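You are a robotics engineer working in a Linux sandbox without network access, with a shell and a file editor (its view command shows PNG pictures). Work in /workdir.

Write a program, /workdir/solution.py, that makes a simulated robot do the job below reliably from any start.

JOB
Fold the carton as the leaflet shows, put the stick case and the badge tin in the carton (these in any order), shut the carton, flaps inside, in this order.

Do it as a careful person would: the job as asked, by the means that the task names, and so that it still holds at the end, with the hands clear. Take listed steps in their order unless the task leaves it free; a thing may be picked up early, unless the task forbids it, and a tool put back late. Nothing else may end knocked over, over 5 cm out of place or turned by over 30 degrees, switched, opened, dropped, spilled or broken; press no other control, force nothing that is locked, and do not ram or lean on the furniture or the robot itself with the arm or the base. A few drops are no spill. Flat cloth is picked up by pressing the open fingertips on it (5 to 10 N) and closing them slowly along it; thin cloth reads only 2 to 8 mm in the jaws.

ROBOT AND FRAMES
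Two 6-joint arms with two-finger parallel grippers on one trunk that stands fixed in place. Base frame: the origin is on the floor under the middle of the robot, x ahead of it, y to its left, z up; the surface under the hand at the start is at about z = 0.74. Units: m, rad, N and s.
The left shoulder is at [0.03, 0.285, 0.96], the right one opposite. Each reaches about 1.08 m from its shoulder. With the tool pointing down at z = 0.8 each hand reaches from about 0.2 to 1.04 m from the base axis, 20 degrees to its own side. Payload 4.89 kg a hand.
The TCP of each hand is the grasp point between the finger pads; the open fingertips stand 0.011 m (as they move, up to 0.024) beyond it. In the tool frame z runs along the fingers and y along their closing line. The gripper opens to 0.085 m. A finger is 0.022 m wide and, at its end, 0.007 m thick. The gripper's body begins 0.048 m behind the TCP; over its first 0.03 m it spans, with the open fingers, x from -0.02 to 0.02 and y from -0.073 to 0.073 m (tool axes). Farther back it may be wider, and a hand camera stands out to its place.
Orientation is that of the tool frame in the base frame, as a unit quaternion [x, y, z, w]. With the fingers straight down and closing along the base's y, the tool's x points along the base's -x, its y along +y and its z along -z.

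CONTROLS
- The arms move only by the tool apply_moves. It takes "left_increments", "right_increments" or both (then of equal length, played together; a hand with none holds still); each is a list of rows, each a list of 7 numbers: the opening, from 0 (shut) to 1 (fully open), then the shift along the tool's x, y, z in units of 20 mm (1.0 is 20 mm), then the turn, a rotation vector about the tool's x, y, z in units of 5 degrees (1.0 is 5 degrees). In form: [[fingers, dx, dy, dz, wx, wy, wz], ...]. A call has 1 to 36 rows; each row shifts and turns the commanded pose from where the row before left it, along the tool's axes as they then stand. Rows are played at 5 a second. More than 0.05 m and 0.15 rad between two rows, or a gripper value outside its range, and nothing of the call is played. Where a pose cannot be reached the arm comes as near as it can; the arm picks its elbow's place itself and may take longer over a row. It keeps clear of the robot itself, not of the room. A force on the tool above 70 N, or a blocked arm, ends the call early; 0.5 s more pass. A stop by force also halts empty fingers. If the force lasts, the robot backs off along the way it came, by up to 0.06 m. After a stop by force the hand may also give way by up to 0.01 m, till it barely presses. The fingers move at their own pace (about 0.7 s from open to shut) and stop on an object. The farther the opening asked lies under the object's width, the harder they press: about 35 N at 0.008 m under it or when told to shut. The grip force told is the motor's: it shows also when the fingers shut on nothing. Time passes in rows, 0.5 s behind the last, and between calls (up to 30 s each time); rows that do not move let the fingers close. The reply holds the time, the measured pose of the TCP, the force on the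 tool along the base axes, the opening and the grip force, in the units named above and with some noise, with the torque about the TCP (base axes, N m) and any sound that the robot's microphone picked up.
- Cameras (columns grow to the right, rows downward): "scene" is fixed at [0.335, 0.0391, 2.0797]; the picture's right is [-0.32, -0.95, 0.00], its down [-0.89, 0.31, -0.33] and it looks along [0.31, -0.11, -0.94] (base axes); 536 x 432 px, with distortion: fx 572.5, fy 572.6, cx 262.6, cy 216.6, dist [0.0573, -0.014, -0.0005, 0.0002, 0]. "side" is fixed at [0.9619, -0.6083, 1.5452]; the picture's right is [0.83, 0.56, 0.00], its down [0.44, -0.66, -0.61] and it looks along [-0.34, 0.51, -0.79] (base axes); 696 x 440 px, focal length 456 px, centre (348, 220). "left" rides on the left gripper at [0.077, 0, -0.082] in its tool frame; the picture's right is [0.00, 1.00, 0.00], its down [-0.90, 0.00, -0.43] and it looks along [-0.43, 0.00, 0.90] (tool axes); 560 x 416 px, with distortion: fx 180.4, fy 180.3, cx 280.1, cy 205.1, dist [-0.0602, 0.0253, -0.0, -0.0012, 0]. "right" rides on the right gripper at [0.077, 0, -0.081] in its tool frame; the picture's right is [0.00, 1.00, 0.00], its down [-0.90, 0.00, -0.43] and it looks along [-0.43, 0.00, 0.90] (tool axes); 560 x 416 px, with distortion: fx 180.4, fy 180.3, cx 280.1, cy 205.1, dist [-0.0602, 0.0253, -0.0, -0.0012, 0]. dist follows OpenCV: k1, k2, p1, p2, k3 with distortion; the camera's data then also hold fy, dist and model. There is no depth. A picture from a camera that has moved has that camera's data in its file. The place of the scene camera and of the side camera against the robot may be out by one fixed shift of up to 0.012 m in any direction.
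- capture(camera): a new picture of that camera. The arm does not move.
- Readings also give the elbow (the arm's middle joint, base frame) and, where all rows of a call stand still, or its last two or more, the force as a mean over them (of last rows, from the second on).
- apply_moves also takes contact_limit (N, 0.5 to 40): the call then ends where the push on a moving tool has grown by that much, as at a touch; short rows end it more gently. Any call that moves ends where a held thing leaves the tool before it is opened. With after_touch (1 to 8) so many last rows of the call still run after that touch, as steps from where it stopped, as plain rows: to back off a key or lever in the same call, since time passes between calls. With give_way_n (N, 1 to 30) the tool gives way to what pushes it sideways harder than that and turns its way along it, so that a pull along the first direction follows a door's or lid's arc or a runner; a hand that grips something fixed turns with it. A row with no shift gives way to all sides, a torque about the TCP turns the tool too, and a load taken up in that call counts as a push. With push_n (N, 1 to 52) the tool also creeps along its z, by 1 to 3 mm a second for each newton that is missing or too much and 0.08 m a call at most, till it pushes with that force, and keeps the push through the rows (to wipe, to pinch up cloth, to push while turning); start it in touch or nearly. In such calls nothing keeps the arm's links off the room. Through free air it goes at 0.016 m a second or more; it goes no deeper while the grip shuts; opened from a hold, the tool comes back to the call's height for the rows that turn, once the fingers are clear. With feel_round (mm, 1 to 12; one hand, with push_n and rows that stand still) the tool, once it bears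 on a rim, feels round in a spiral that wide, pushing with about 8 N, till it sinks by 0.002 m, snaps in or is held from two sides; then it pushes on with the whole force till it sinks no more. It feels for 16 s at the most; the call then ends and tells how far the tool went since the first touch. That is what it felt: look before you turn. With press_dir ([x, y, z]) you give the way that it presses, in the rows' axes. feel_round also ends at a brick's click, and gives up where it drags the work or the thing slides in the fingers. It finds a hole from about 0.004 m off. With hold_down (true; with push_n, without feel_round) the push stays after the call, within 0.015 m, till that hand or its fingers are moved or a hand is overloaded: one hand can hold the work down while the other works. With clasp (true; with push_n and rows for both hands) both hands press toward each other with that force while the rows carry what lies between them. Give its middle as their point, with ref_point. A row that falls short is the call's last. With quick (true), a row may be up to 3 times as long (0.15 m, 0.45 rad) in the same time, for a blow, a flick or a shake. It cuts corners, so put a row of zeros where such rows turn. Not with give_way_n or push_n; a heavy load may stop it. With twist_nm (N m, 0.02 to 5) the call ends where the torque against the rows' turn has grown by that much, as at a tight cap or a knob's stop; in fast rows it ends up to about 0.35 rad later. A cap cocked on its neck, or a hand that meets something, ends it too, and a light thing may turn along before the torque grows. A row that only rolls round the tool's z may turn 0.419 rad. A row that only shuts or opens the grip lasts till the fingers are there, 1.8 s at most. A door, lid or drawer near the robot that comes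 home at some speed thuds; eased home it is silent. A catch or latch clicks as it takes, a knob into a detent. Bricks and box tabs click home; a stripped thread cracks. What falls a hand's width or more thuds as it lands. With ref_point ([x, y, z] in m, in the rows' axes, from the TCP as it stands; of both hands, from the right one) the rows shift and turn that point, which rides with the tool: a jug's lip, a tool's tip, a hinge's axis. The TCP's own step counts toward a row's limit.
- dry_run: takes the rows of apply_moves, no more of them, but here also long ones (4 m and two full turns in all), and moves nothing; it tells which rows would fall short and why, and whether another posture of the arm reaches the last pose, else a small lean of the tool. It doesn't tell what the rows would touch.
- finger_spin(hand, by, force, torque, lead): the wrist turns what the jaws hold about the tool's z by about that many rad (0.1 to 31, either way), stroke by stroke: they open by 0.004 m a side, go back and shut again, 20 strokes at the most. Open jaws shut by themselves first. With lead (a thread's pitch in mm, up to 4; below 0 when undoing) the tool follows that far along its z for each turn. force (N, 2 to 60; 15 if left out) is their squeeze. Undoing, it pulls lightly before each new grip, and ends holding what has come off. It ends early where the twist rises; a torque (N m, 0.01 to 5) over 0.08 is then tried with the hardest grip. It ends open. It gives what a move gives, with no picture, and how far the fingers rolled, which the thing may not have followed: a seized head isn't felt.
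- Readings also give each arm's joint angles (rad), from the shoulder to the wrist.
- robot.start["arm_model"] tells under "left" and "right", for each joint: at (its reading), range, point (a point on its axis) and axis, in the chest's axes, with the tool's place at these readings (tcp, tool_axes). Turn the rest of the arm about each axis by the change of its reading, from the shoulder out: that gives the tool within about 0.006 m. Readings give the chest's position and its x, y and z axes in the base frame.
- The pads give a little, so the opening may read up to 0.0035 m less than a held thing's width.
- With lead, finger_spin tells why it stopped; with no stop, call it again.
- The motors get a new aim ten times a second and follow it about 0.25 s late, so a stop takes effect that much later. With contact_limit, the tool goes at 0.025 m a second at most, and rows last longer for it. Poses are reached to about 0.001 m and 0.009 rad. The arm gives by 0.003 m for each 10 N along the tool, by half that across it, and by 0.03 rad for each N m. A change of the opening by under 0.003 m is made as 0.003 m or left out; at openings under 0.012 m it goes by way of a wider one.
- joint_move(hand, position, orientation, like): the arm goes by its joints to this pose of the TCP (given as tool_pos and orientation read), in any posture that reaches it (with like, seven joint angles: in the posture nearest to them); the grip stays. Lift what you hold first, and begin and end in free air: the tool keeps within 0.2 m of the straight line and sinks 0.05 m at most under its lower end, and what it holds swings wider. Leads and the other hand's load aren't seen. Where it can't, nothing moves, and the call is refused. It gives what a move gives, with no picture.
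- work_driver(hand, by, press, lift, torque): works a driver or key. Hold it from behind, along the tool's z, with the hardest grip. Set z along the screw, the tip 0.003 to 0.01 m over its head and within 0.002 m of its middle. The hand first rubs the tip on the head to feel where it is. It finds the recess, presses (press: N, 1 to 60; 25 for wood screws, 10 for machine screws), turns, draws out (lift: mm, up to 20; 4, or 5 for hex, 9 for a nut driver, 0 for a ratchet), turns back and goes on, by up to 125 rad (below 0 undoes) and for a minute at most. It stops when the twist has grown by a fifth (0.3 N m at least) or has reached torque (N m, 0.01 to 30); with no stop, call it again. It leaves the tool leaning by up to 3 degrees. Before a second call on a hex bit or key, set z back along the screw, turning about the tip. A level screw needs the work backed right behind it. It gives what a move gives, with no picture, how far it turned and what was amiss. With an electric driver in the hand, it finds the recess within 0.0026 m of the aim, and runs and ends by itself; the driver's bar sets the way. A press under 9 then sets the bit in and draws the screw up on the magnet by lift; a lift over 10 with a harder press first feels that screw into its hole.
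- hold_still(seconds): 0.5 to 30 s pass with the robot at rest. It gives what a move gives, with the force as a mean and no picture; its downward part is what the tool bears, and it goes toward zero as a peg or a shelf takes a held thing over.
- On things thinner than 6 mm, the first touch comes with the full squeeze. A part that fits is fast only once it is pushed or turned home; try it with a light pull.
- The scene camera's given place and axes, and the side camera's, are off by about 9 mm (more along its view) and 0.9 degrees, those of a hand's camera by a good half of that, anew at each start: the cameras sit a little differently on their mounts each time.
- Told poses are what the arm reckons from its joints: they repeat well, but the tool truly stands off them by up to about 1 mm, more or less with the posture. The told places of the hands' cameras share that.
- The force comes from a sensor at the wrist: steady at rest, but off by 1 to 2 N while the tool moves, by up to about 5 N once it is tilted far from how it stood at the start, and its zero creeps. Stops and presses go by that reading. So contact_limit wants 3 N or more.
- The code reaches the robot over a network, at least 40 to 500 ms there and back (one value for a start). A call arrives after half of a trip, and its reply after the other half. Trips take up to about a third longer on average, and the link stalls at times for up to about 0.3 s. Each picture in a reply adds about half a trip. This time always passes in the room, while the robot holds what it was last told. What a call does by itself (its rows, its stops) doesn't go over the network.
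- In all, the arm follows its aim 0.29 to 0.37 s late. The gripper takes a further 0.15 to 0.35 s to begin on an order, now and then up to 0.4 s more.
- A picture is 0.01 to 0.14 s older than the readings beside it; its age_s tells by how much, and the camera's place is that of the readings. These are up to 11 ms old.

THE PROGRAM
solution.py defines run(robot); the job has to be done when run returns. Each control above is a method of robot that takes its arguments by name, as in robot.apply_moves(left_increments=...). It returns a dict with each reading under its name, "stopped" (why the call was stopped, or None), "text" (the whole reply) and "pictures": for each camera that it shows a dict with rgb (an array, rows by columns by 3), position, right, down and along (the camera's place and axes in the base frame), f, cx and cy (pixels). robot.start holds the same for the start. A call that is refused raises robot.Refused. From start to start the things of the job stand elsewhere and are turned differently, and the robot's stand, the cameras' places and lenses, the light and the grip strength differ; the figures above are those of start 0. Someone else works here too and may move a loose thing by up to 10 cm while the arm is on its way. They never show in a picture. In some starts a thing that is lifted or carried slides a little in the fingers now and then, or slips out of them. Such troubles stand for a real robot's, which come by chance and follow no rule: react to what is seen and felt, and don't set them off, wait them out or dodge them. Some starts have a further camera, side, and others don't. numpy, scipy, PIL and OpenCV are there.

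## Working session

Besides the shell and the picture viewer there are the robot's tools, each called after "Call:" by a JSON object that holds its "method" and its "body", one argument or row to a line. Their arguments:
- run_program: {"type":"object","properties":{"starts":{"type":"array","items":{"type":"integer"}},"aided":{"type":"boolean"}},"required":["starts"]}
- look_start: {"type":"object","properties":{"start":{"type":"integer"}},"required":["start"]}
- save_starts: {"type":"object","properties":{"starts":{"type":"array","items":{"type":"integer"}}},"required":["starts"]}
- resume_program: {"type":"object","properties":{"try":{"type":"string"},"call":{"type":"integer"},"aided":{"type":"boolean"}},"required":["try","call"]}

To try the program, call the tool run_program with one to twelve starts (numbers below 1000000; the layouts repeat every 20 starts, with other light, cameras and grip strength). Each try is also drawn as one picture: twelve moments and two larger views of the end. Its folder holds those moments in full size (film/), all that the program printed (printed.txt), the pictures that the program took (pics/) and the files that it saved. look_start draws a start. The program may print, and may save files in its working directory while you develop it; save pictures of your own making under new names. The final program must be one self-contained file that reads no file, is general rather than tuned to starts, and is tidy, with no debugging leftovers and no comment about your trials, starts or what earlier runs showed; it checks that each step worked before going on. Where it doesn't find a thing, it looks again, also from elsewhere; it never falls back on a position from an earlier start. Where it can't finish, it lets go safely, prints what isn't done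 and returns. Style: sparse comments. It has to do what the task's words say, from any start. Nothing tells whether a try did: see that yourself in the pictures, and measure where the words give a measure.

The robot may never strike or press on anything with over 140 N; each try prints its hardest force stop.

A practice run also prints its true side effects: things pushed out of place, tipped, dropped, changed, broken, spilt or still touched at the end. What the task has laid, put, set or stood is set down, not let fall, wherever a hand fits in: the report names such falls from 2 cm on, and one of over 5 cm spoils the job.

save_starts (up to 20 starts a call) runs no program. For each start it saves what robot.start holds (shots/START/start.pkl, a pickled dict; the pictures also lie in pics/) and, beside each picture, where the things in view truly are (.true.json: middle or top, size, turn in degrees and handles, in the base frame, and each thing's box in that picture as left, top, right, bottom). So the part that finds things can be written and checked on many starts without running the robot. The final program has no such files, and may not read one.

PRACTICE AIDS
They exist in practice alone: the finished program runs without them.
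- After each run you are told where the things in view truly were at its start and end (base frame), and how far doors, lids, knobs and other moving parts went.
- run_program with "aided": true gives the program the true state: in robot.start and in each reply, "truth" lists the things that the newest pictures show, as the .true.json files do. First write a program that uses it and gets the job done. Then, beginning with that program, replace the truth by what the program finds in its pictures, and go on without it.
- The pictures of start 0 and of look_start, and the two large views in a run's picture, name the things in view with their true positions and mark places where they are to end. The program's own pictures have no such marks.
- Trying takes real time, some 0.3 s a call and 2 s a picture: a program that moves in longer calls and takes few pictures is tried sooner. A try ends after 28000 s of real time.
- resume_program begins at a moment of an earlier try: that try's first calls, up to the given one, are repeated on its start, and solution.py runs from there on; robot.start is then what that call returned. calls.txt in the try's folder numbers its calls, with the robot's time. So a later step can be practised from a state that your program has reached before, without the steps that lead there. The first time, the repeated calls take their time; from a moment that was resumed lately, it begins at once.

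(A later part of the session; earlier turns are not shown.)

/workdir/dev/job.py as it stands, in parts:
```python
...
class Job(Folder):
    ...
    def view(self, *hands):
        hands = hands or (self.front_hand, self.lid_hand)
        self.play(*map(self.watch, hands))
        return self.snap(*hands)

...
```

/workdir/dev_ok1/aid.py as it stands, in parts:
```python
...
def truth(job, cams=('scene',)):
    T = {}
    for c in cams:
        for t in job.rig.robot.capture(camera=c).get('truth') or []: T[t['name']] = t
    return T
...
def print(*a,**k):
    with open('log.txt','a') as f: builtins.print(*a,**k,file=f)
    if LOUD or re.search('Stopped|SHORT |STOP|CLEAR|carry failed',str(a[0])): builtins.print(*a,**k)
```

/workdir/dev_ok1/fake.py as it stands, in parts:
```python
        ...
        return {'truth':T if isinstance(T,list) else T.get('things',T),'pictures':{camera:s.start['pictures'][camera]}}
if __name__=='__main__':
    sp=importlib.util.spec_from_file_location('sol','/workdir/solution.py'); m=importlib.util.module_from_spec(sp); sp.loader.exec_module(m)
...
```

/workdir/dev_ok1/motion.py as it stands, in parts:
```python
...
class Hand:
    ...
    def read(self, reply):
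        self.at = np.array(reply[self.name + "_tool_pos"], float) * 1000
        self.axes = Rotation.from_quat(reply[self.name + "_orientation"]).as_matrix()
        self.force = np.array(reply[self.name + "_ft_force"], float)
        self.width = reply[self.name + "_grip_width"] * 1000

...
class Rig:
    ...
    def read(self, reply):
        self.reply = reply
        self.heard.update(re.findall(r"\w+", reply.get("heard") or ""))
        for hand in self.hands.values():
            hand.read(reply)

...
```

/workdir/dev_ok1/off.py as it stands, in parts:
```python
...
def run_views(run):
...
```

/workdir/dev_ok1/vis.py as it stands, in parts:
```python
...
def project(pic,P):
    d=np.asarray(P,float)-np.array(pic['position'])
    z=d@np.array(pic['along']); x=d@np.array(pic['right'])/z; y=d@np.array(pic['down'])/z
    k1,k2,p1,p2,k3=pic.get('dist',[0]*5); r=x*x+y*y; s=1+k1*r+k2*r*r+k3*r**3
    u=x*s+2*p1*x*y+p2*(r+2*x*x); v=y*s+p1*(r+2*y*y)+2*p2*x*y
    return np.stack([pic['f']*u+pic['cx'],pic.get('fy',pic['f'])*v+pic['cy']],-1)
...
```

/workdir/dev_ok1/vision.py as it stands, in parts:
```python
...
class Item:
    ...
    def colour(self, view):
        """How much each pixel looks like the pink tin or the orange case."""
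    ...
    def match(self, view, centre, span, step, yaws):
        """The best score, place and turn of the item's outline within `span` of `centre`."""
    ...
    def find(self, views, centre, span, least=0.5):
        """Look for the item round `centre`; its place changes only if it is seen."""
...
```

```bash
cd /workdir && cat dev/steps.py; cat dev/aid.py; head -40 runs/061_start26/log.txt; ls runs/061_start26 runs/061_start26/pics | head -60
```

```text
LID_HINGE = np.array([0, 76.5, 49.6])


class Pair:
    """Two open fingers side by side at a panel's edge; each is placed by its distance from the edge and its height."""

    def __init__(self, path, edge, out, camera, gap, first, lean=0):
        self.path, self.hand, self.gap, self.half = path, path.hand, gap, gap / 2 + 3.5
        self.edge, self.out, self.along = (np.array([*v, 0.0]) for v in (edge, out, first))
        self.level = aim(camera, np.multiply(out, lean))
        self.sign = np.sign(self.level[:, 1] @ self.along)
        self.ref = np.array([-11 * np.sign(self.level[:, 0] @ self.out), 0, 0])

    def to(self, out1, z1, out2=None, z2=None, **how):
        if out2 is None:
            out2, z2 = out1, z1
        line = self.out * (out1 - out2) + UP * (z1 - z2)
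        y = self.sign * unit(line + self.along * np.sqrt(4 * self.half ** 2 - line @ line))
        x = unit(self.level[:, 0] - y * (y @ self.level[:, 0]))
        middle = self.edge + self.out * (out1 + out2) / 2 + UP * (z1 + z2) / 2
        self.path.to(middle, np.column_stack([x, y, np.cross(x, y)]), self.gap, self.ref, **how)
        return self

    def tip(self, finger):
        """Measured distance and height of the first finger (1), the second (-1) or their middle (0)."""
        place = self.ref + (0, finger * self.sign * self.half, tip_reach(self.gap))
        offset = self.path.frame.local(self.hand.at + self.hand.axes @ place) - self.edge
        return np.array([offset @ self.out, offset[2]])


class Folder:
    def __init__(self, robot):
        self.rig = Rig(robot)
        self.rig.read(robot.start)
        self.play = self.rig.play

    def choose_hands(self):
        names = ("right", "left")[::self.frame.mirror]
        self.front_hand, self.lid_hand = (self.rig.hands[n] for n in names)

    def path(self, hand):
        return Path(hand, self.frame)

    def outward(self, hand):
        return 1 if hand is self.lid_hand else -1

    def other(self, hand):
        return self.front_hand if hand is self.lid_hand else self.lid_hand

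    def pin(self, hand, u, v, lean, force=45, camera=1, brace=0):
        """Press the card down with the fingertips, the hand leaning to its own side."""
        s = self.outward(hand)
        R = aim((0, s * camera), (0, s * lean))
        low = corner(R, 36, -UP)
        path = self.path(hand).above(110).to((u, v + s * 10, 110), R, 36, low)
        self.play(path.to((u, v, 70), ref=low).wait(0.2))
        if self.play(path.to((u, v, 8), ref=low), contact_limit=10) not in (None, "short"):
            return False
        self.play(path.to((u, v, 5), ref=low).wait(0.4))
        idle = hand.force
        self.play(path.to((u - force / 14, v, CARD - force / 2.3), ref=low, speed=25))
        self.play(path.by(((hand.force - idle) @ self.frame.axes + (brace, 0, 0)) * (1, 1, 0) / 2.8))
        return True

    def unpin(self, hand, above=110):
        self.play(self.path(hand).by((0, 0, 25), speed=50).height(above))

    def pry(self, hand, edge, out, camera, gap, first, lift=6, push=3, above=90):
        """Get a finger beside a flat panel's edge and below it: the other finger raises it by friction first."""
        pair = Pair(self.path(hand), edge, out, camera, gap, first)
        pair.path.above(above)
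        self.play(pair.to(9, above).to(9, 6).to(9, -2.5, speed=20))
        pair.edge[2] = pair.tip(0)[1]
        self.play(pair.to(9, -0.5, 16, 0, speed=25).path.wait(0.4))
        idle = hand.force
        pair.edge += pair.out * 2
        for _ in range(5):
            self.play(pair.to(-push, -0.5, 7 - push, 0, speed=20).path.wait(0.2))
            pressed = (hand.force - idle) @ self.frame.axes @ pair.out
            feel(self, hand, 'pry %.1f' % pressed)  #D
            if pressed > 8.5:
                break
            pair.edge -= pair.out * min((10.5 - pressed) / 2.8, 3)
        self.play(pair.to(-push, lift, 4, 0, speed=20))
        feel(self, hand, 'lift')  #D
        self.play(pair.to(-push, lift, -push, 0, speed=15).to(4, lift, -push, 0, speed=15).to(4, 8, -push - 1, 8, speed=15))
        feel(self, hand, 'lift2')  #D
        return pair

    def raise_panel(self, hand, now, hinge, out, length, camera, gap, first):
        """Stand a panel upright that is at `now` degrees."""
        edge = np.add(hinge, np.multiply(out, length))
        if now < 15:
            pair = self.pry(hand, edge, out, camera, gap, first)
        else:
            pair = Pair(self.path(hand).above(110), edge, out, camera, gap, first)
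            pair.to(8, 110).to(8, max(length * sin(now) - 16, 1), speed=60)
        for a, behind in ((30, 5), (40, 0), (50, 0)):
            x = length * (cos(a) - 1) - 3.5
            if a > now:
                pair.to(x + behind, length * sin(a) - 6, x, length * sin(a) - 6, speed=30)
        for a in (65, 78, 90):
            pair.to(length * (cos(a) - 1), length - 12, speed=40)
        return pair

    def fold(self, hand, now, hinge, out, length, camera, gap, first, angle, seconds):
        """Bend a panel over to `angle` and keep it there a while; card springs back by almost half."""
        pair, r = self.raise_panel(hand, now, hinge, out, length, camera, gap, first), length - 12
        for a in [*range(102, angle, 12), angle]:
            pair.to(r * cos(a) + 1.5 * sin(a) - length, 1.5 + r * sin(a) - 1.5 * cos(a), speed=35)
        self.play(pair)
        feel(self, hand, 'fold')  #D
        self.rig.hold(seconds)
        for a in [*range(angle - 15, 90, -15)]:
            pair.to(r * cos(a) - length + 2, 3 + r * sin(a), speed=50)
        self.play(pair.to(22 - length, r, speed=50).path.height(90))

    def sweep_ear(self, hand, side, end, angle=140, seconds=6, radius=38):
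        """Swing an ear of a standing side inward; the finger leans away so that it pushes low."""
        path = self.path(hand)
        path.above(90)

        def to(a, z, **how):
            along = np.array([-side * sin(a), end * cos(a), 0])
            normal = np.array([side * cos(a), end * sin(a), 0])
            R = aim((-1, 0), normal[:2] * (6 if side > 0 else 12, 12))
            clear = 1.5 + (corners(0) @ R.T @ normal).max()
            path.to(np.array([side * 83, end * 73.2, z]) + along * radius + normal * clear, R, 0, **how)

        to(-35, 90)
        to(-35, 12, speed=100)
        for a in [*range(-15, angle, 15), angle]:
            to(a, np.interp(a, (0, 90), (12, 20)), speed=50)
        self.play(path)
        feel(self, hand, 'ear')  #D
        self.rig.hold(seconds)
        for a in range(angle - 20, 55, -20):
            to(a, 20, speed=80)
        self.play(path.height(90))

    def raise_front(self, now):
        pair = self.raise_panel(self.front_hand, now, (0, -76.5), (0, -1), 99.5, (0, -1), 30, (1, 0))
        self.play(pair.to(-112, 86, speed=30))
        feel(self, self.front_hand, 'front')  #D
        self.rig.hold(3)
        self.play(pair.to(-40, 75, speed=60).path.height(95))

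    def roll_front(self, hooked, u=-45):
        """Roll the inner wall over the ears and keep it pinched against the front wall."""
        hand = self.front_hand
        path = self.path(hand)

        def tip(v, z, lean=20, gap=50, back=7, **how):
            path.to((u, v, z), aim((-1, 0), (0, -lean)), gap, (0, gap / 2 + back, 0), **how)

        if hooked:
            tip(-90, 160, 45, 85, 0)
            tip(-70, 88, 45, 85, 0, speed=80)
            tip(-19, 88, 45, 85, 0, speed=40)
        else:
            tip(-180, 95)
            tip(-180, 45)
            for a in (35, 50, 65, 80):
                tip(-78 - 95 * cos(a), 95 * sin(a), speed=60)
            for a in (-80, -60, -40, -20):
                tip(-75 + 39 * cos(a) + 1.5 * sin(a), 55 - 39 * sin(a) + 1.5 * cos(a), speed=35)
        self.play(path)
        # The finger slides toward the crease, which lifts the tabs clear of the floor.
        for a in (0, 15, 30, 45, 60, 70, 80, 90):
            r, lean = np.interp(a, (0, 30, 90), (30, 32, 24)), np.interp(a, (0, 60), (20, 0))
            v = -71 + r * cos(a) + 1.5 * sin(a)
            tip(v, 53.5 - r * sin(a) + 1.5 * cos(a), lean, (v + 78) / cos(lean), 0, speed=10)
        self.play(path.to(gap=6).wait(1))
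        feel(self, hand, 'rolled')  #D
        self.play(path.to(R=aim((-1, 0), (-20, 0)), ref=(0, 0, -12), spin=15))
        print('    pinch w %.1f grip %.0f' % (hand.width, self.rig.reply[hand.name + '_gripper_force']), hand.force)  #D
        self.play(path.by(hand.force @ self.frame.axes * (1, 1, 0) / 2.8))
        return hand.width < 13

    def press_tabs(self):
        """Press on the pinched double wall until its tabs click into their slots."""
        hand, holder = self.lid_hand, self.front_hand
        press = self.path(hand).to((45, -70, 90), aim((0, 1), (9, 6)), 0).height(58, speed=60)
        self.play(press.height(40, speed=20))
        while "click" not in self.rig.heard and hand.force[2] < 57 and press.point()[2] > 18:
            self.play(press.by((0, 0, -3), speed=20))
        print('    press', hand.force, self.rig.heard)  #D
        self.play(self.path(holder).grip(40))
        self.play(press.height(58, speed=40))
        self.play(press.height(110), self.path(holder).wait(0.6).height(100))

    def raise_back(self, seconds=10):
        """Take the lid by its near wing and stand the back wall up."""
        hand = self.lid_hand
        path = self.path(hand)

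        def grip(wall, lid, gap=0, back=0, **how):
            R = aim((0, -1), (0, 50 - lid))
            crease = np.array([-77.5, 76.5 + 48.1 * cos(wall), 1.5 + 48.1 * sin(wall)])
            path.to(crease + turn((1, 0, 0), lid) @ (0, 50, 18) - R[:, 2] * back, R, gap, **how)

        path.above(90)
        grip(0, 0, 36, 100)
        grip(0, 0, 36, speed=80)
        self.play(path.to(gap=0).wait(1))
        feel(self, hand, 'wing')  #D
        for a in range(6, 91, 6):
            grip(a, min(a, 78), speed=40, spin=25)
        self.play(path)
        feel(self, hand, 'lifted')  #D
        self.rig.hold(seconds)
        for a in range(84, 53, -6):
            grip(a, min(a, 78), speed=40, spin=25)
        path.to(gap=36).wait(1)
        grip(54, 54, 36, 100)
        self.play(path)

    def seat_wall(self):
        """Press the double wall down again; the pull on the lid lifts its tabs a little."""
        path = self.path(self.front_hand).above(100).to((0, -65, 100), aim((0, -1)), 85).height(58, speed=80)
        self.play(path.height(33, speed=20).wait(1).height(60, speed=30).height(110))

    def hold_tray(self, force=15):
        path = self.path(self.front_hand).above(100).to((0, -82, 100), aim((0, -1), (0, -20)), 85).height(60, speed=80)
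        self.play(path.height(49.5 - force / 2.3, speed=20))

    def span(self, path, slope, gap, wall=77, z=28):
        """One finger behind the back wall, the other on the lid, which slopes by so many degrees."""
        lean = slope + np.degrees(np.arcsin((1.5 - 1.5 * sin(slope) + (LID_HINGE[2] - z) * cos(slope)) / gap))
        start, first = path.gap, np.degrees(np.arccos(-path.R[2, 2]))
        begin = path.point((0, start / 2, 0))
        n = int(max(abs(gap - start) / 4, abs(lean - first) / 2)) + 1
        for k in np.arange(1, n + 1) / n:
            g = start + (gap - start) * k
            path.to(begin + ((0, wall, z) - begin) * k, aim((-1, 0), (0, first + (lean - first) * k)), g, (0, g / 2, 0), speed=40)
        return path

    def lean_lid(self):
        """Push the back wall up and the lid over it; the front hand holds the tray till then."""
        self.hold_tray()
        path, low = self.path(self.lid_hand), (0, 22.5, 0)
        path.above(200).to((0, 300, 200), aim((-1, 0), (0, 30)), 45).to((0, 290, 50), aim((-1, 0), (0, 62)), ref=low)
        for v, z, speed in ((230, 22, 80), (160, 28, 50), (78, 28, 25)):
            path.to((0, v, z), ref=low, speed=speed)
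        self.play(path)
        self.play(self.span(path, 33, 45))
        self.play(self.span(path, 31, 81))
        self.play(self.path(self.front_hand).by((0, 0, 8), speed=20).by((0, -60, 0), speed=60).height(110))
        return path

    def leave_lid(self, path):
        self.rig.hold(8)
        self.play(self.span(path, 40, 85, 82).by((0, 80, 20), speed=60).height(200))

    def crease_lid(self):
        """Bend the lid once; the force that this takes makes the tray slide, so it is not yet tucked in."""
        path = self.lean_lid()
        self.play(self.span(path, 6, 80))
        self.leave_lid(path)

    def tuck(self):
        """Shut the lid, bending its flap on the way so that it goes in behind the front wall."""
        lid, flap = self.lean_lid(), self.path(self.front_hand)
        R = aim((0, -1), (0, -20))
        tip = corner(R, 50, (0, 1, 0))

        def press(slope):
            return self.span(lid, slope, 72 + 0.3 * slope)

        def on_flap(slope, bend, r=28):
            return LID_HINGE + turn((1, 0, 0), -slope) @ ((0, -143, 0) + turn((1, 0, 0), bend) @ (0, -r, 1.5))

        self.play(press(23), flap.to((0, -115, 110), R, 50, tip))
        for slope, bend in ((23, 40), (23, 60), (22, 80), (20, 95), (19, 106), (16, 106)):
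            self.play(press(slope), flap.to(on_flap(slope, bend), ref=tip, speed=30))
        self.play(press(9), flap.by((0, -3, 0), speed=5))
        self.play(flap.by((0, -50, 10), speed=40))
        self.play(press(-4))
        self.leave_lid(lid)


np.set_printoptions(precision=1, suppress=True, linewidth=200)
PIV = {'carton left side': (-81.5, 0), 'carton right side': (81.5, 0), 'carton front wall': (0, -76.5), 'carton back wall': (0, 76.5)}
LIDPIV = {'carton lid': (0, 124.6), 'carton lid flap': (0, 267.6), 'carton left lid wing': (-77, 196.3), 'carton right lid wing': (77, 196.3)}
SHORT = {'left side': 'sl', 'right side': 'sr', 'left front ear': 'efl', 'right front ear': 'efr', 'left back ear': 'ebl', 'right back ear': 'ebr', 'front wall': 'fw', 'wall top': 'top', 'inner wall': 'in', 'back wall': 'bw', 'lid': 'lid', 'lid flap': 'flap', 'left lid wing': 'wl', 'right lid wing': 'wr'}
def truth(job, cams=('scene',)):
    T = {}
    for c in cams:
        for t in job.rig.robot.capture(camera=c).get('truth') or []: T[t['name']] = t
    return T
def true_frame(T):
    a = [(0, 0)]; b = [T['carton']['centre'][:2]]
    flat = all(abs(T.get(n, {}).get('now', 0)) < 2 for n in ('carton back wall', 'carton lid')) and all(T[n]['centre'][2] < 0.745 for n in ('carton lid',) if n in T)
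    for n, q in {**PIV, **(LIDPIV if flat else {})}.items():
        if n in T: a.append(q); b.append(T[n]['pivot'][:2])
    a = np.array(a, float); b = np.array(b) * 1000; y0 = T['carton']['yaw']
    def f(x): return np.r_[(a @ turn(UP, x[2])[:2, :2].T + x[:2] - b).ravel(), (x[2] - y0)]
    x = least_squares(f, [*b[0], y0]).x
    if abs(y0) > 90: return Frame((x[0], x[1], 740), (x[2] % 360) - 180, -1)
    return Frame((x[0], x[1], 740), x[2], 1)
def peek(job, tag='', cams=('scene', 'side'), set=True):
    T = truth(job, cams)
    last = job.__dict__.setdefault('last', {})
    new = {n: T[n]['now'] for n in ['carton ' + k for k in SHORT] if n in T and abs(T[n]['now'] - last.get(n, 0)) > 1.2}
    last.update(new)
    ang = ' '.join('%s=%.0f' % (SHORT[n[7:]], a) for n, a in new.items())
    if 'carton' in T:
        f = true_frame(T); job.true = f
        if set: job.frame = f
        print('[%s] t=%.0f' % (tag, job.rig.reply['clock']), ang, '| at', f.origin[:2], round(f.yaw, 1), 'tilt', T['carton']['tilt'])
    else: print('[%s] no carton' % tag, ang)
    return T
FEEL=False
def feel(job, hand, tag=''):
    if not FEEL: return
    o = [h for h in job.rig.hands.values() if h is not hand][0]
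    print('   ', tag, hand.name[0], 'F', hand.force @ job.frame.axes, 'err', (hand.at - hand.p) @ job.frame.axes, 'w %.1f' % hand.width, 'other %.0f' % o.force[2])
def capsules(gap):
    t = tip_reach(gap); h = gap / 2; f = gap / 85
    knee = (57 + 11 * f, -62 - 26 * f); C = []
    for s in (-1, 1):
        for x in (-6, 6):
            C += [((x, s * (h + 5), t - 5), (x, s * (h + 5), t - 40), 6), ((x, s * (h + 24), t - 52), (x, s * knee[0], knee[1]), 8), ((x, s * knee[0], knee[1]), (x, s * 30, -85), 8), ((x, s * (h + 6), t - 46), (x, s * (h + 24), t - 52), 8)]
        for x in (-13, 13): C += [((x, s * (h + 6), t - 46), (x, s * 13, -72), 7)]
    C += [((0, -15, -72), (0, 15, -72), 26), ((0, 0, -110), (0, 0, -270), 41), ((-44, 0, -95), (-44, 0, -110), 23), ((85, 0, -98), (85, 0, -98), 22), ((35, 0, -122), (75, 0, -103), 10)]
    return C
def cloud(gap):
    P = []
    for a, b, r in capsules(gap):
        a, b = np.array(a, float), np.array(b, float); n = int(np.linalg.norm(b - a) / max(r * 0.7, 5)) + 2
        P += [(*(a + (b - a) * k), r) for k in np.linspace(0, 1, n)]
    return np.array(P)
import functools
cloud = functools.lru_cache(None)(cloud)
def body(p, R, gap):
    c = cloud(round(gap / 5) * 5); return c[:, :3] @ R.T + p, c[:, 3]
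def clearance(a, b):
    (A, ra), (B, rb) = body(*a), body(*b)
    return (np.linalg.norm(A[:, None] - B[None], axis=2) - ra[:, None] - rb[None]).min()
_play = Rig.send
def checked(self, paths, carrying, o):
    n = max(len(p.rows) for p in paths); rows = {h: [(h.p, h.R, h.gap)] for h in self.hands.values()}
    for p in paths:
        if p.rows: rows[p.hand] = p.rows
    a, b = rows.values()
    d = [clearance(a[min(k, len(a) - 1)], b[min(k, len(b) - 1)]) for k in range(0, n)]
    if min(d) < 6:
        print('    CLEAR %.0f at row %d/%d' % (min(d), np.argmin(d), n))
        if min(d) < -4: raise Failed('hands would collide')
    return _play(self, paths, carrying, o)
Rig.send = checked
_read = Rig.read
def heard(self, reply):
    _read(self, reply)
    extra = {k: v for k, v in reply.items() if not re.match('left|right|chest|stop|text|clock|pictures|arm_model|truth', k)}
    if extra: print('    HEARD', extra)
Rig.read = heard
import pickle
def delta(f, t): return np.r_[t.local(f.origin)[:2], (f.yaw - t.yaw) * t.mirror]
def seen(job):
    return job.rig.robot.seen
QUIET=False
def judge(job, tag):
    if QUIET: return
    T = seen(job)
    if 'carton' not in T: print('[%s] t=%.0f' % (tag, job.rig.reply['clock'])); return
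    t = true_frame(T); last = job.__dict__.setdefault('last', {})
    new = {n: T[n]['now'] for n in ['carton ' + k for k in SHORT] if n in T and abs(T[n]['now'] - last.get(n, 0)) > 1.5}
    last.update(new)
    line = ('[%s] t=%.0f #%d err' % (tag, job.rig.reply['clock'], job.rig.robot.count), delta(job.frame, t), 'at', t.origin[:2].round(), round(t.yaw, 1))
    print(*line, ' '.join('%s=%.0f' % (SHORT[n[7:]], a) for n, a in new.items()), 'MIRROR' * int(t.mirror != job.frame.mirror))
    if getattr(job, 'cheat', False): job.frame = t
def judge_item(job, item, tag):
    t = seen(job).get(item.name)
    if t and item.at is not None: print('[%s %s] score %.2f err' % (item.name, tag, item.score), item.at - np.array(t['centre']) * 1000, '%.0f' % ((item.yaw - t['yaw'] + 90) % 180 - 90) * (not item.round))
    else: print('[%s %s] score %.2f' % (item.name, tag, item.score), item.at, t and t['centre'])
class Spy:
    """Keeps the truth of the latest pictures and saves each picture with it."""
    def __init__(self, robot):
        self.robot, self.seen, self.count, self.log, self.stale = robot, {}, 0, [], False
    def __getattr__(self, name):
        if name in ('apply_moves', 'hold_still'): self.stale = True
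        return getattr(self.robot, name)
    def capture(self, camera):
        r = self.robot.capture(camera=camera)
        if self.stale: self.seen, self.stale = {}, False
        self.seen.update({t['name']: t for t in r.get('truth') or []})
        self.count += 1
        self.log.append(dict(camera=camera, picture={k: v for k, v in r['pictures'][camera].items() if k != 'rgb'}, truth=self.seen))
        pickle.dump(self.log, open('log.pkl', 'wb'))
        return r
def resumed(robot, **angles):
    robot.start.setdefault('pictures', {})
    spy = Spy(robot)
    robot.start['pictures'] = {c: robot.capture(camera=c)['pictures'][c] for c in ('left', 'right')}
    if 'left_tool_pos' not in robot.start: robot.start.update({k: v for k, v in robot.hold_still(seconds=0.5).items() if k != 'pictures'})
    j = Job(spy); T = peek(j, 'resumed', ('scene', 'left', 'right')); j.choose_hands(); j.cheat = True; j.edge = j.frame.origin[0] - 165
    for h in j.rig.hands.values():
        if h.force[2] > 8: h.p = h.p - h.force / (2.8, 2.8, 2.3)
    for it in j.items:
        if it.name in T: it.at, it.yaw = np.array(T[it.name]['centre']) * 1000, T[it.name]['yaw']
    for n, key in {'front wall': 'front', 'wall top': 'top', 'inner wall': 'inner', 'back wall': 'back', 'lid': 'lid', 'lid flap': 'flap'}.items():
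        j.angles[key] = round(T.get('carton ' + n, {}).get('now', 0))
    for s, w in ((-1, 'left'), (1, 'right')):
        for n, key in {'side': 'side', 'front ear': 'front ear', 'back ear': 'back ear', 'lid wing': 'wing'}.items():
            j.angles[key, s * j.frame.mirror] = round(T.get('carton %s %s' % (w, n), {}).get('now', 0))
    return j
def feel_and_peek():
    global feel, FEEL
    FEEL = True; plain = feel
    def feel(job, hand, tag=''):
        plain(job, hand, tag); peek(job, '', ('scene', 'side', hand.name) if job.__dict__.get('has_side', True) else ('scene', hand.name), False)
def trace(j, names=('back wall','lid','lid flap')):
    F,L=j.front_hand,j.lid_hand
    _p=j.play
    def play(*a,**k):
        r=_p(*a,**k); T={t['name']:t for t in j.rig.robot.robot.capture(camera='scene').get('truth') or []}; t=true_frame(T) if 'carton' in T else None
        j.rig.robot.log.append(dict(camera='scene'))
        print(' ', sys._getframe(1).f_code.co_name, 'F',F.force@j.frame.axes,'L',L.force@j.frame.axes, t and j.frame.local(t.origin)[:2], T.get('carton',{}).get('tilt') or '',[T.get('carton '+n,{}).get('now') for n in names]); return r
    j.play=play
import builtins
LOUD=False
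def print(*a,**k):
    with open('log.txt','a') as f: builtins.print(*a,**k,file=f)
    if LOUD or re.search('Stopped|SHORT |STOP|CLEAR|carry failed',str(a[0])): builtins.print(*a,**k)
== finding the blank and making room for it
[survey q 0.98 edge 510.0] t=3 #2 err [-4.1 -0.1 -0. ] at [663. -50.] 8.2  
[stick case seek] score 0.56 err [ 119. -431.    4.] -4
[badge tin seek] score 0.71 err [-6. -2.  4.] 
[look q 0.89] t=9 #4 err [-3.2  0.5  0.2] at [663. -50.] 8.2  
[badge tin close] score 0.79 err [-7.  0.  4.] 
    grip w 51.1 19 N
[look q 0.88] t=34 #7 err [-3.1  0.7  0.2] at [663. -50.] 8.2  
[look q 0.92] t=45 #9 err [-3.2  0.1  0.3] at [668. -50.] 0.8  
[calibrated q 0.95] t=60 #15 err [-0.1  0.1  0.1] at [668. -50.] 0.8  
[cal] {'left': [0.52, 2.64, 1.8, -0.16, -0.08, -0.2], 'right': [3.46, 2.41, 4.52, 0.55, 0.2, 0.02]}
== folding the sides up
[look q 0.95] t=80 #16 err [0.2 0.2 0.3] at [668. -50.] 0.8  
[look q 0.94] t=120 #18 err [-0.2 -0.   0. ] at [667. -50.] 0.6 sl=86 efl=-12 ebl=-12 
[look q 0.93] t=120 #18 err [-0.2 -0.   0. ] at [667. -50.] 0.6  
    {('side', -1): 87}
[look q 0.97] t=137 #19 err [0.2 0.1 0.1] at [668. -50.] 0.6  
[look q 0.93] t=180 #21 err [0.3 0.4 0.1] at [667. -50.] 0.7  
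[look q 0.93] t=180 #21 err [0.2 0.3 0. ] at [667. -50.] 0.7  
    {('side', 1): -1}
[look q 0.96] t=196 #22 err [0.6 0.5 0.1] at [667. -50.] 0.7  
[look q 0.93] t=241 #24 err [0.2 0.3 0.1] at [667. -50.] 0.5  
[look q 0.94] t=241 #24 err [0.2 0.3 0.1] at [667. -50.] 0.5  
    {('side', 1): -1}
[look q 0.96] t=257 #25 err [0.5 0.2 0.2] at [667. -50.] 0.5  
[look q 0.95] t=302 #27 err [0.3 0.1 0.1] at [667. -49.] 0.5  
[look q 0.94] t=302 #27 err [0.  0.1 0.1] at [667. -49.] 0.5  
    {('side', 1): 0}
[look q 0.95] t=318 #28 err [0.  0.1 0.1] at [667. -49.] 0.5  
[look q 0.94] t=367 #30 err [0.  0.3 0.1] at [667. -49.] 0.5  
[look q 0.94] t=367 #30 err [0.1 0.3 0.1] at [667. -49.] 0.5  
    {('side', 1): -1}
Stopped: a panel does not stay up: ('side', 1). Not done: folding the sides up; folding the ears in; rolling the front wall over the ears; creasing the lid's flap and wings; folding the back wall up; putting the stick case in; putting the badge tin in; shutting the carton.
runs/061_start26:
calls.txt
film
film.png
log.pkl
log.txt
pics
printed.txt
solution.py

runs/061_start26/pics:
000_left.json
000_left.png
000_right.json
000_right.png
000_scene.json
000_scene.png
000_side.json
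000_side.png
003_left.json
003_left.png
004_right.json
004_right.png
008_right.json
008_right.png
009_left.json
009_left.png
013_left.json
013_left.png
025_right.json
025_right.png
026_left.json
026_left.png
032_right.json
032_right.png
033_left.json
033_left.png
037_left.json
037_left.png
038_right.json
038_right.png
042_left.json
042_left.png
043_right.json
043_right.png
046_left.json
046_left.png
048_right.json
048_right.png
059_left.json
059_left.png
078_right.json
078_right.png
079_left.json
079_left.png
089_left.json
089_left.png
111_right.json
111_right.png
112_left.json
```

```bash
cd /workdir && python3 -c "
from PIL import Image
a=[Image.open('runs/061_start26/pics/'+n) for n in ('003_left.png','004_right.png')]
im=Image.new('RGB',(1120,416)); im.paste(a[0],(0,0)); im.paste(a[1],(560,0)); im=im.resize((1680,624)); im.save('/tmp/v.png')"; cat dev/off.py
```

```text
import sys,pickle,glob,json,time; sys.path.insert(0,'/workdir/dev')
import vis
exec(open('/workdir/dev/motion.py').read()+open('/workdir/dev/vision.py').read())
src=open('/workdir/dev/aid.py').read(); exec(src[:src.index('def peek')])
def shot_truth(n):
    T={}
    for f in glob.glob(f'/workdir/shots/{n}/pics/*.true.json'):
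        J=json.load(open(f)); T.update({t['name']:t for t in (J if isinstance(J,list) else J['things'])})
    return T
def delta(f,t): return np.r_[t.local(f.origin)[:2], (f.yaw-t.yaw)*t.mirror, f.mirror*t.mirror]
np.set_printoptions(precision=2,suppress=True,linewidth=200)
def run_views(run):
    d=glob.glob(f'/workdir/runs/{run}')[0]; log=pickle.load(open(d+'/log.pkl','rb'))
    files=sorted(glob.glob(d+'/pics/*.png')); 
    n=int(d.split('start')[-1]); cams={c:Camera() for c in('left','right')}
    start=[f for f in files if f.split('/')[-1].startswith('000')]; files=[f for f in files if f not in start]
    for c in cams:
        s=[f for f in start if c in f.split('/')[-1]]
        View(vis.load(s[0]) if s else pickle.load(open(f'/workdir/shots/{n}/start.pkl','rb'))['pictures'][c],cams[c])
    assert len(files)==len(log),(len(files),len(log))
    V=[]
    for f,l in zip(files,log):
        if l['camera'] in cams:
            v=View(dict(l['picture'],rgb=cv2.imread(f)[:,:,::-1]),cams[l['camera']]); v.truth=l['truth']; v.name=l['camera']; v.file=f; V.append(v)
        else: V.append(None)
    return V,cams
def rect(v,f,ur=(-150,150),vr=(-200,330),res=0.5,z=3):
    U,W=np.meshgrid(np.arange(*ur,res),np.arange(vr[1],vr[0],-res))
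    return sample(v.rgb,v.project(f.world(np.stack([U,W,U*0+z],-1)))).clip(0,255).astype(np.uint8)[:,:,::-1].copy()
def true_angles(T,mirror,A=None):
    A=dict(A or {})
    for n, key in {'front wall': 'front', 'wall top': 'top', 'inner wall': 'inner', 'back wall': 'back', 'lid': 'lid', 'lid flap': 'flap'}.items():
        if 'carton '+n in T: A[key]=T['carton '+n]['now']
    for s, w in ((-1, 'left'), (1, 'right')):
        for n, key in {'side': 'side', 'front ear': 'front ear', 'back ear': 'back ear', 'lid wing': 'wing'}.items():
            if 'carton %s %s'%(w,n) in T: A[key, s*mirror]=T['carton %s %s'%(w,n)]['now']
    return A
def groups(V):
    G=[]
    for i,v in enumerate(V):
        if v is None: continue
        if G and G[-1][-1][1].truth is v.truth: G[-1].append((i,v))
        else: G.append([(i,v)])
    return G
def nm(k): return k if isinstance(k,str) else k[0].replace(' ','')[:6]+'-+'[k[1]>0]
```

View /tmp/v.png

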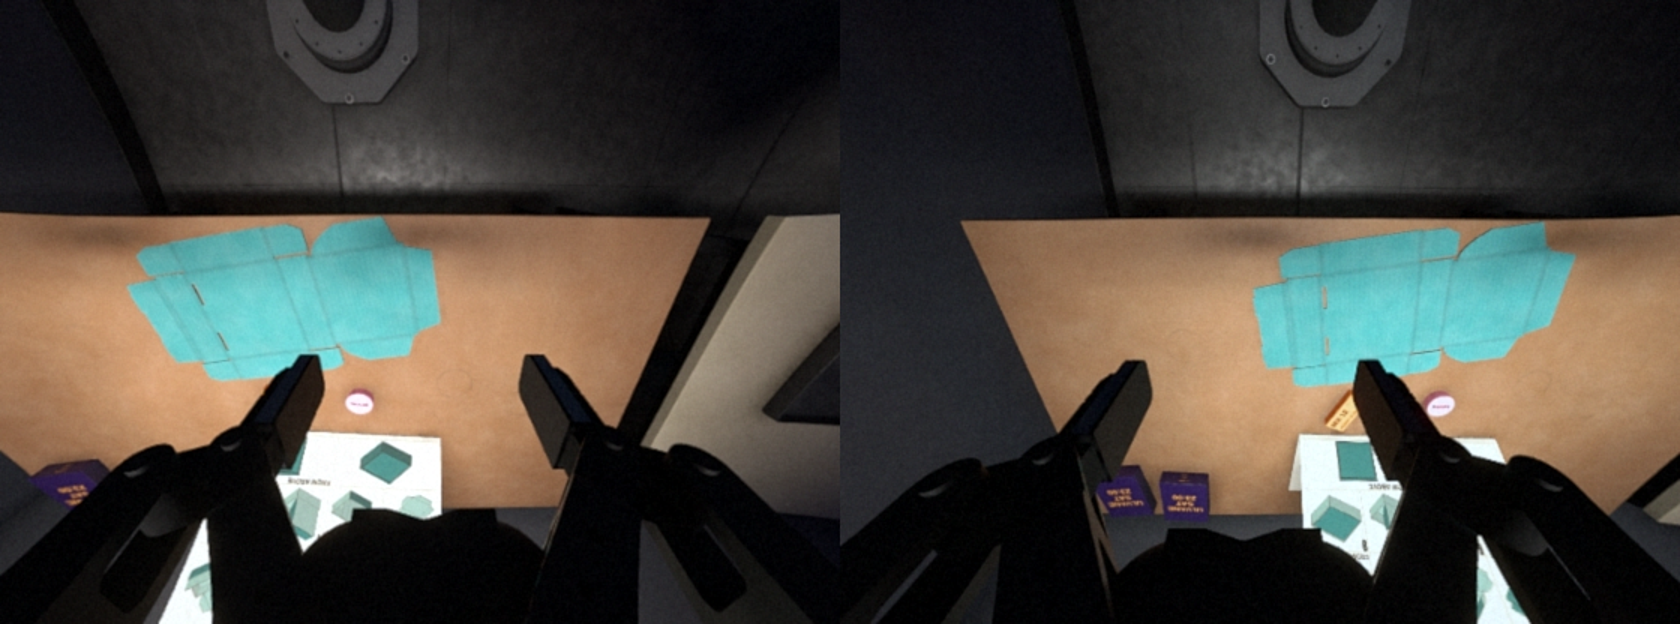

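```bash
cd /workdir && cat > /tmp/a.py <<'E'
exec(open('/workdir/dev/off.py').read())
V,c=run_views('061_start26')
it=Item("stick case", 88, 40, -24)
ims=[]
for v in V[:2]:
    s,at,yaw=it.match(v,np.array([750,0,752.]),(240,620),4,range(0,180,10))
    print(s,at,yaw, v.project(at))
    col=it.colour(v); im=np.dstack([v.table*120,v.teal*255,col*255]).astype(np.uint8)
    p=v.project(at).astype(int); cv2.circle(im,tuple(p),14,(255,255,255),1)
    ims.append(im)
cv2.imwrite('/tmp/v.png',cv2.resize(np.hstack(ims),None,fx=1.5,fy=1.5))
for n,t in V[0].truth.items():
    if not n.startswith('carton'): print(n,{k:t[k] for k in t if k in('centre','size','top')})
E
python3 /tmp/a.py
```

```text
0.5530026 [ 986. -596.  752.] 0 [ 18.39 303.24]
0.5570488 [ 982. -496.  752.] 150 [195.42 302.75]
stick case {'centre': [0.861, -0.063, 0.748], 'size': [0.088, 0.04, 0.017]}
badge tin {'centre': [0.846, 0.116, 0.748], 'size': [0.051, 0.051, 0.017]}
```

View /tmp/v.png

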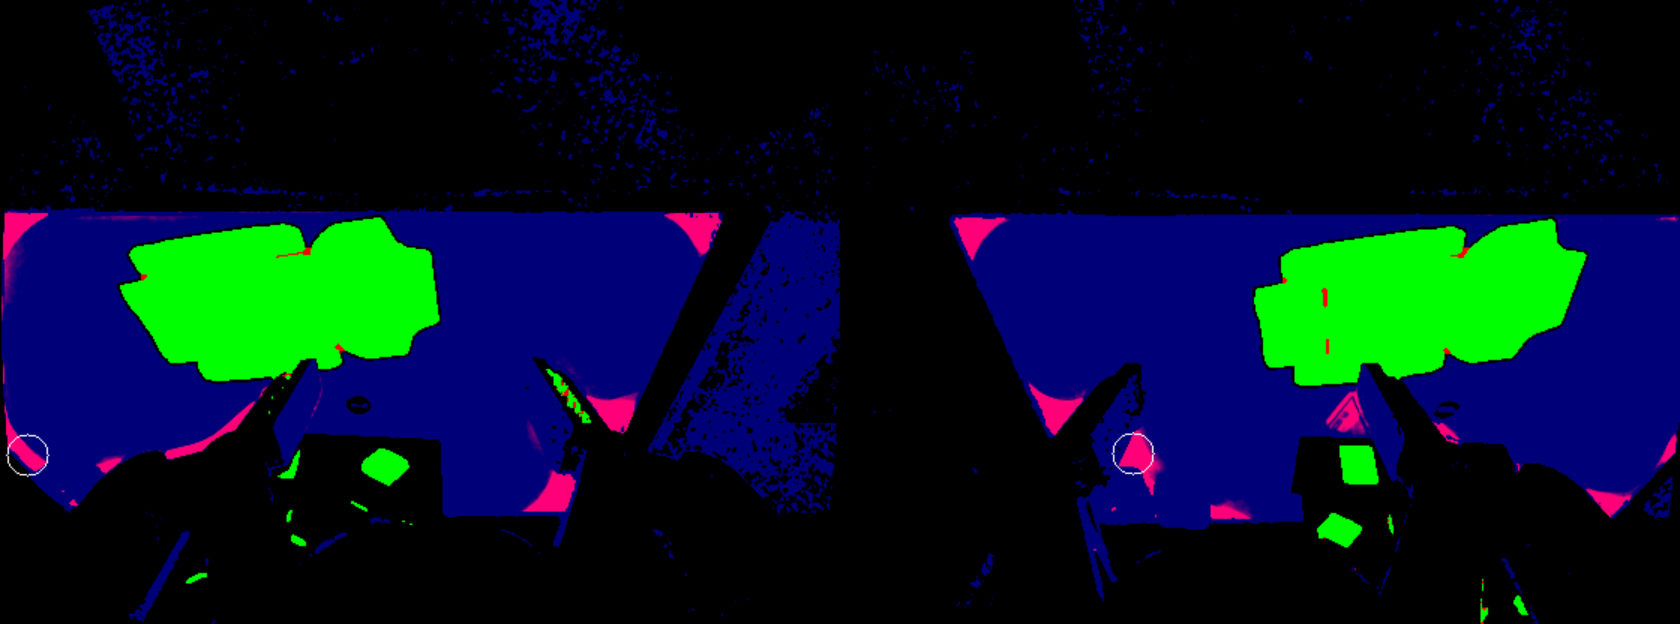

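```bash
cd /workdir && nproc && ls runs | tail -40 | tr '\n' ' ' && cat > dev/items_eval.py <<'E'
exec(open('/workdir/dev/off.py').read())
import multiprocessing as mp
old=Item.colour
def new(self, view):
    if self.round: return old(self,view)
    card = cv2.morphologyEx(view.teal.astype(np.uint8), cv2.MORPH_CLOSE, np.ones((5, 5), np.uint8))
    cv2.drawContours(card, cv2.findContours(card, cv2.RETR_EXTERNAL, cv2.CHAIN_APPROX_SIMPLE)[0], -1, 1, -1)
    on_card = card * (view.green < 0.55) * (view.light > 0.08)
    lit = view.table * (view.light > 0.35)
    around = cv2.blur(view.light * lit, (K, K)) / (cv2.blur(lit, (K, K)) + 1e-3)
    glare = np.clip(view.light / (around + 0.05) - 1, 0, 0.3) * (view.blue < 0.05)
    return np.maximum(np.clip(-view.blue / 0.25 + glare / 0.2 - 0.4, 0, 1) * (view.green < 0.3) * (view.light > 0.2), on_card)
K=81
def one(run):
    try: V,c=run_views(run)
    except Exception as e: return []
    out=[]
    for i,v in enumerate(V):
        if v is None or 'stick case' not in v.truth: continue
        t=np.array(v.truth['stick case']['centre'])*1000
        px=v.project(t)
        close=np.linalg.norm(v.position-t)<260
        if not(i<2 or close): continue
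        row=[run,i,int(close)]
        for f in (old,new):
            Item.colour=f; it=Item("stick case", 88, 40, -24)
            it.find([v],t,(24,24),-9); row+=[it.score, np.linalg.norm((it.at-t)[:2])]
            it.mistaken=[t,t+(20,0,0),t-(20,0,0),t+(0,20,0),t-(0,20,0)]
            it.find([v],(750,0) if i<2 else t,(240,620) if i<2 else (140,140),-9); row+=[it.score]
        out.append(row)
    return out
if __name__=='__main__':
    cv2.setNumThreads(1)
    runs=[d.split('/')[-1] for d in sorted(glob.glob('/workdir/runs/0[56]*')) if int(d.split('/')[-1][:3]) in (51,52,53,54,55,56,57,58,61)]
    R=sum(mp.Pool(4).map(one,runs),[])
    for c in (0,1):
        A=np.array([r[3:] for r in R if r[2]==c]); print('close' if c else 'survey',len(A))
        print(' old true',np.percentile(A[:,0],[0,10,25,50]),'err',np.percentile(A[:,1],[50,90]),'false',np.percentile(A[:,2],[50,90,100]))
        print(' new true',np.percentile(A[:,3],[0,10,25,50]),'err',np.percentile(A[:,4],[50,90]),'false',np.percentile(A[:,5],[50,90,100]))
    pickle.dump(R,open('/tmp/R.pkl','wb'))
    for r in R:
        if r[6]<r[3]-0.06 or r[8]>0.35: print(r[:3],np.array(r[3:]))
E
time python3 dev/items_eval.py
```

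```text
2
039_start3 040_start3 041_start18 041_start3 042_start3 043_start18 044_start18 045_start18 046_start18 047_start18 048_start0 048_start17 048_start4 049_start0 050_start0 051_start0 051_start18 051_start4 052_start0 053_start0 054_start0 055_start0 056_start0 057_start0 058_start1 058_start12 058_start14 058_start2 058_start7 058_start9 059_start0 060_start14 061_start23 061_start25 061_start26 061_start28 061_start30 061_start31 061_start33 061_start35 survey 34
 old true [-0.3   0.42  0.51  0.6 ] err [ 9.5 21.5] false [0.44 0.57 0.66]
 new true [-0.28  0.43  0.52  0.62] err [10.54 23.6 ] false [0.05 0.09 0.21]
close 125
 old true [-1.   -0.63  0.71  0.77] err [ 5.   45.25] false [0.16 0.38 0.51]
 new true [-1.   -0.63  0.71  0.77] err [ 5.   45.25] false [0.07 0.36 0.51]
['051_start4', 72, 1] [0.83 2.24 0.47 0.83 2.24 0.47]
['051_start4', 75, 1] [0.84 2.24 0.4  0.84 2.24 0.4 ]
['051_start4', 76, 1] [0.83 3.16 0.5  0.83 3.16 0.5 ]
['051_start4', 79, 1] [0.83 2.24 0.51 0.83 2.24 0.51]
['051_start4', 80, 1] [0.83 2.24 0.5  0.83 2.24 0.5 ]
['051_start4', 83, 1] [0.82 2.   0.49 0.82 2.   0.49]
['058_start12', 52, 1] [0.82 3.61 0.46 0.82 3.61 0.35]
['058_start14', 52, 1] [0.69 3.61 0.46 0.69 3.61 0.46]
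['058_start14', 55, 1] [0.66 7.21 0.5  0.66 7.21 0.5 ]
['058_start14', 57, 1] [ 0.29 34.18  0.36  0.29 34.18  0.36]
['058_start9', 44, 1] [0.81 0.   0.27 0.81 1.41 0.37]
['061_start25', 56, 1] [0.73 8.49 0.38 0.73 8.49 0.41]
['061_start25', 61, 1] [0.74 4.24 0.38 0.74 4.24 0.38]
['061_start35', 60, 1] [0.81 8.25 0.4  0.81 8.25 0.4 ]
real	0m28.958s
user	0m49.476s
sys	0m6.730s
```

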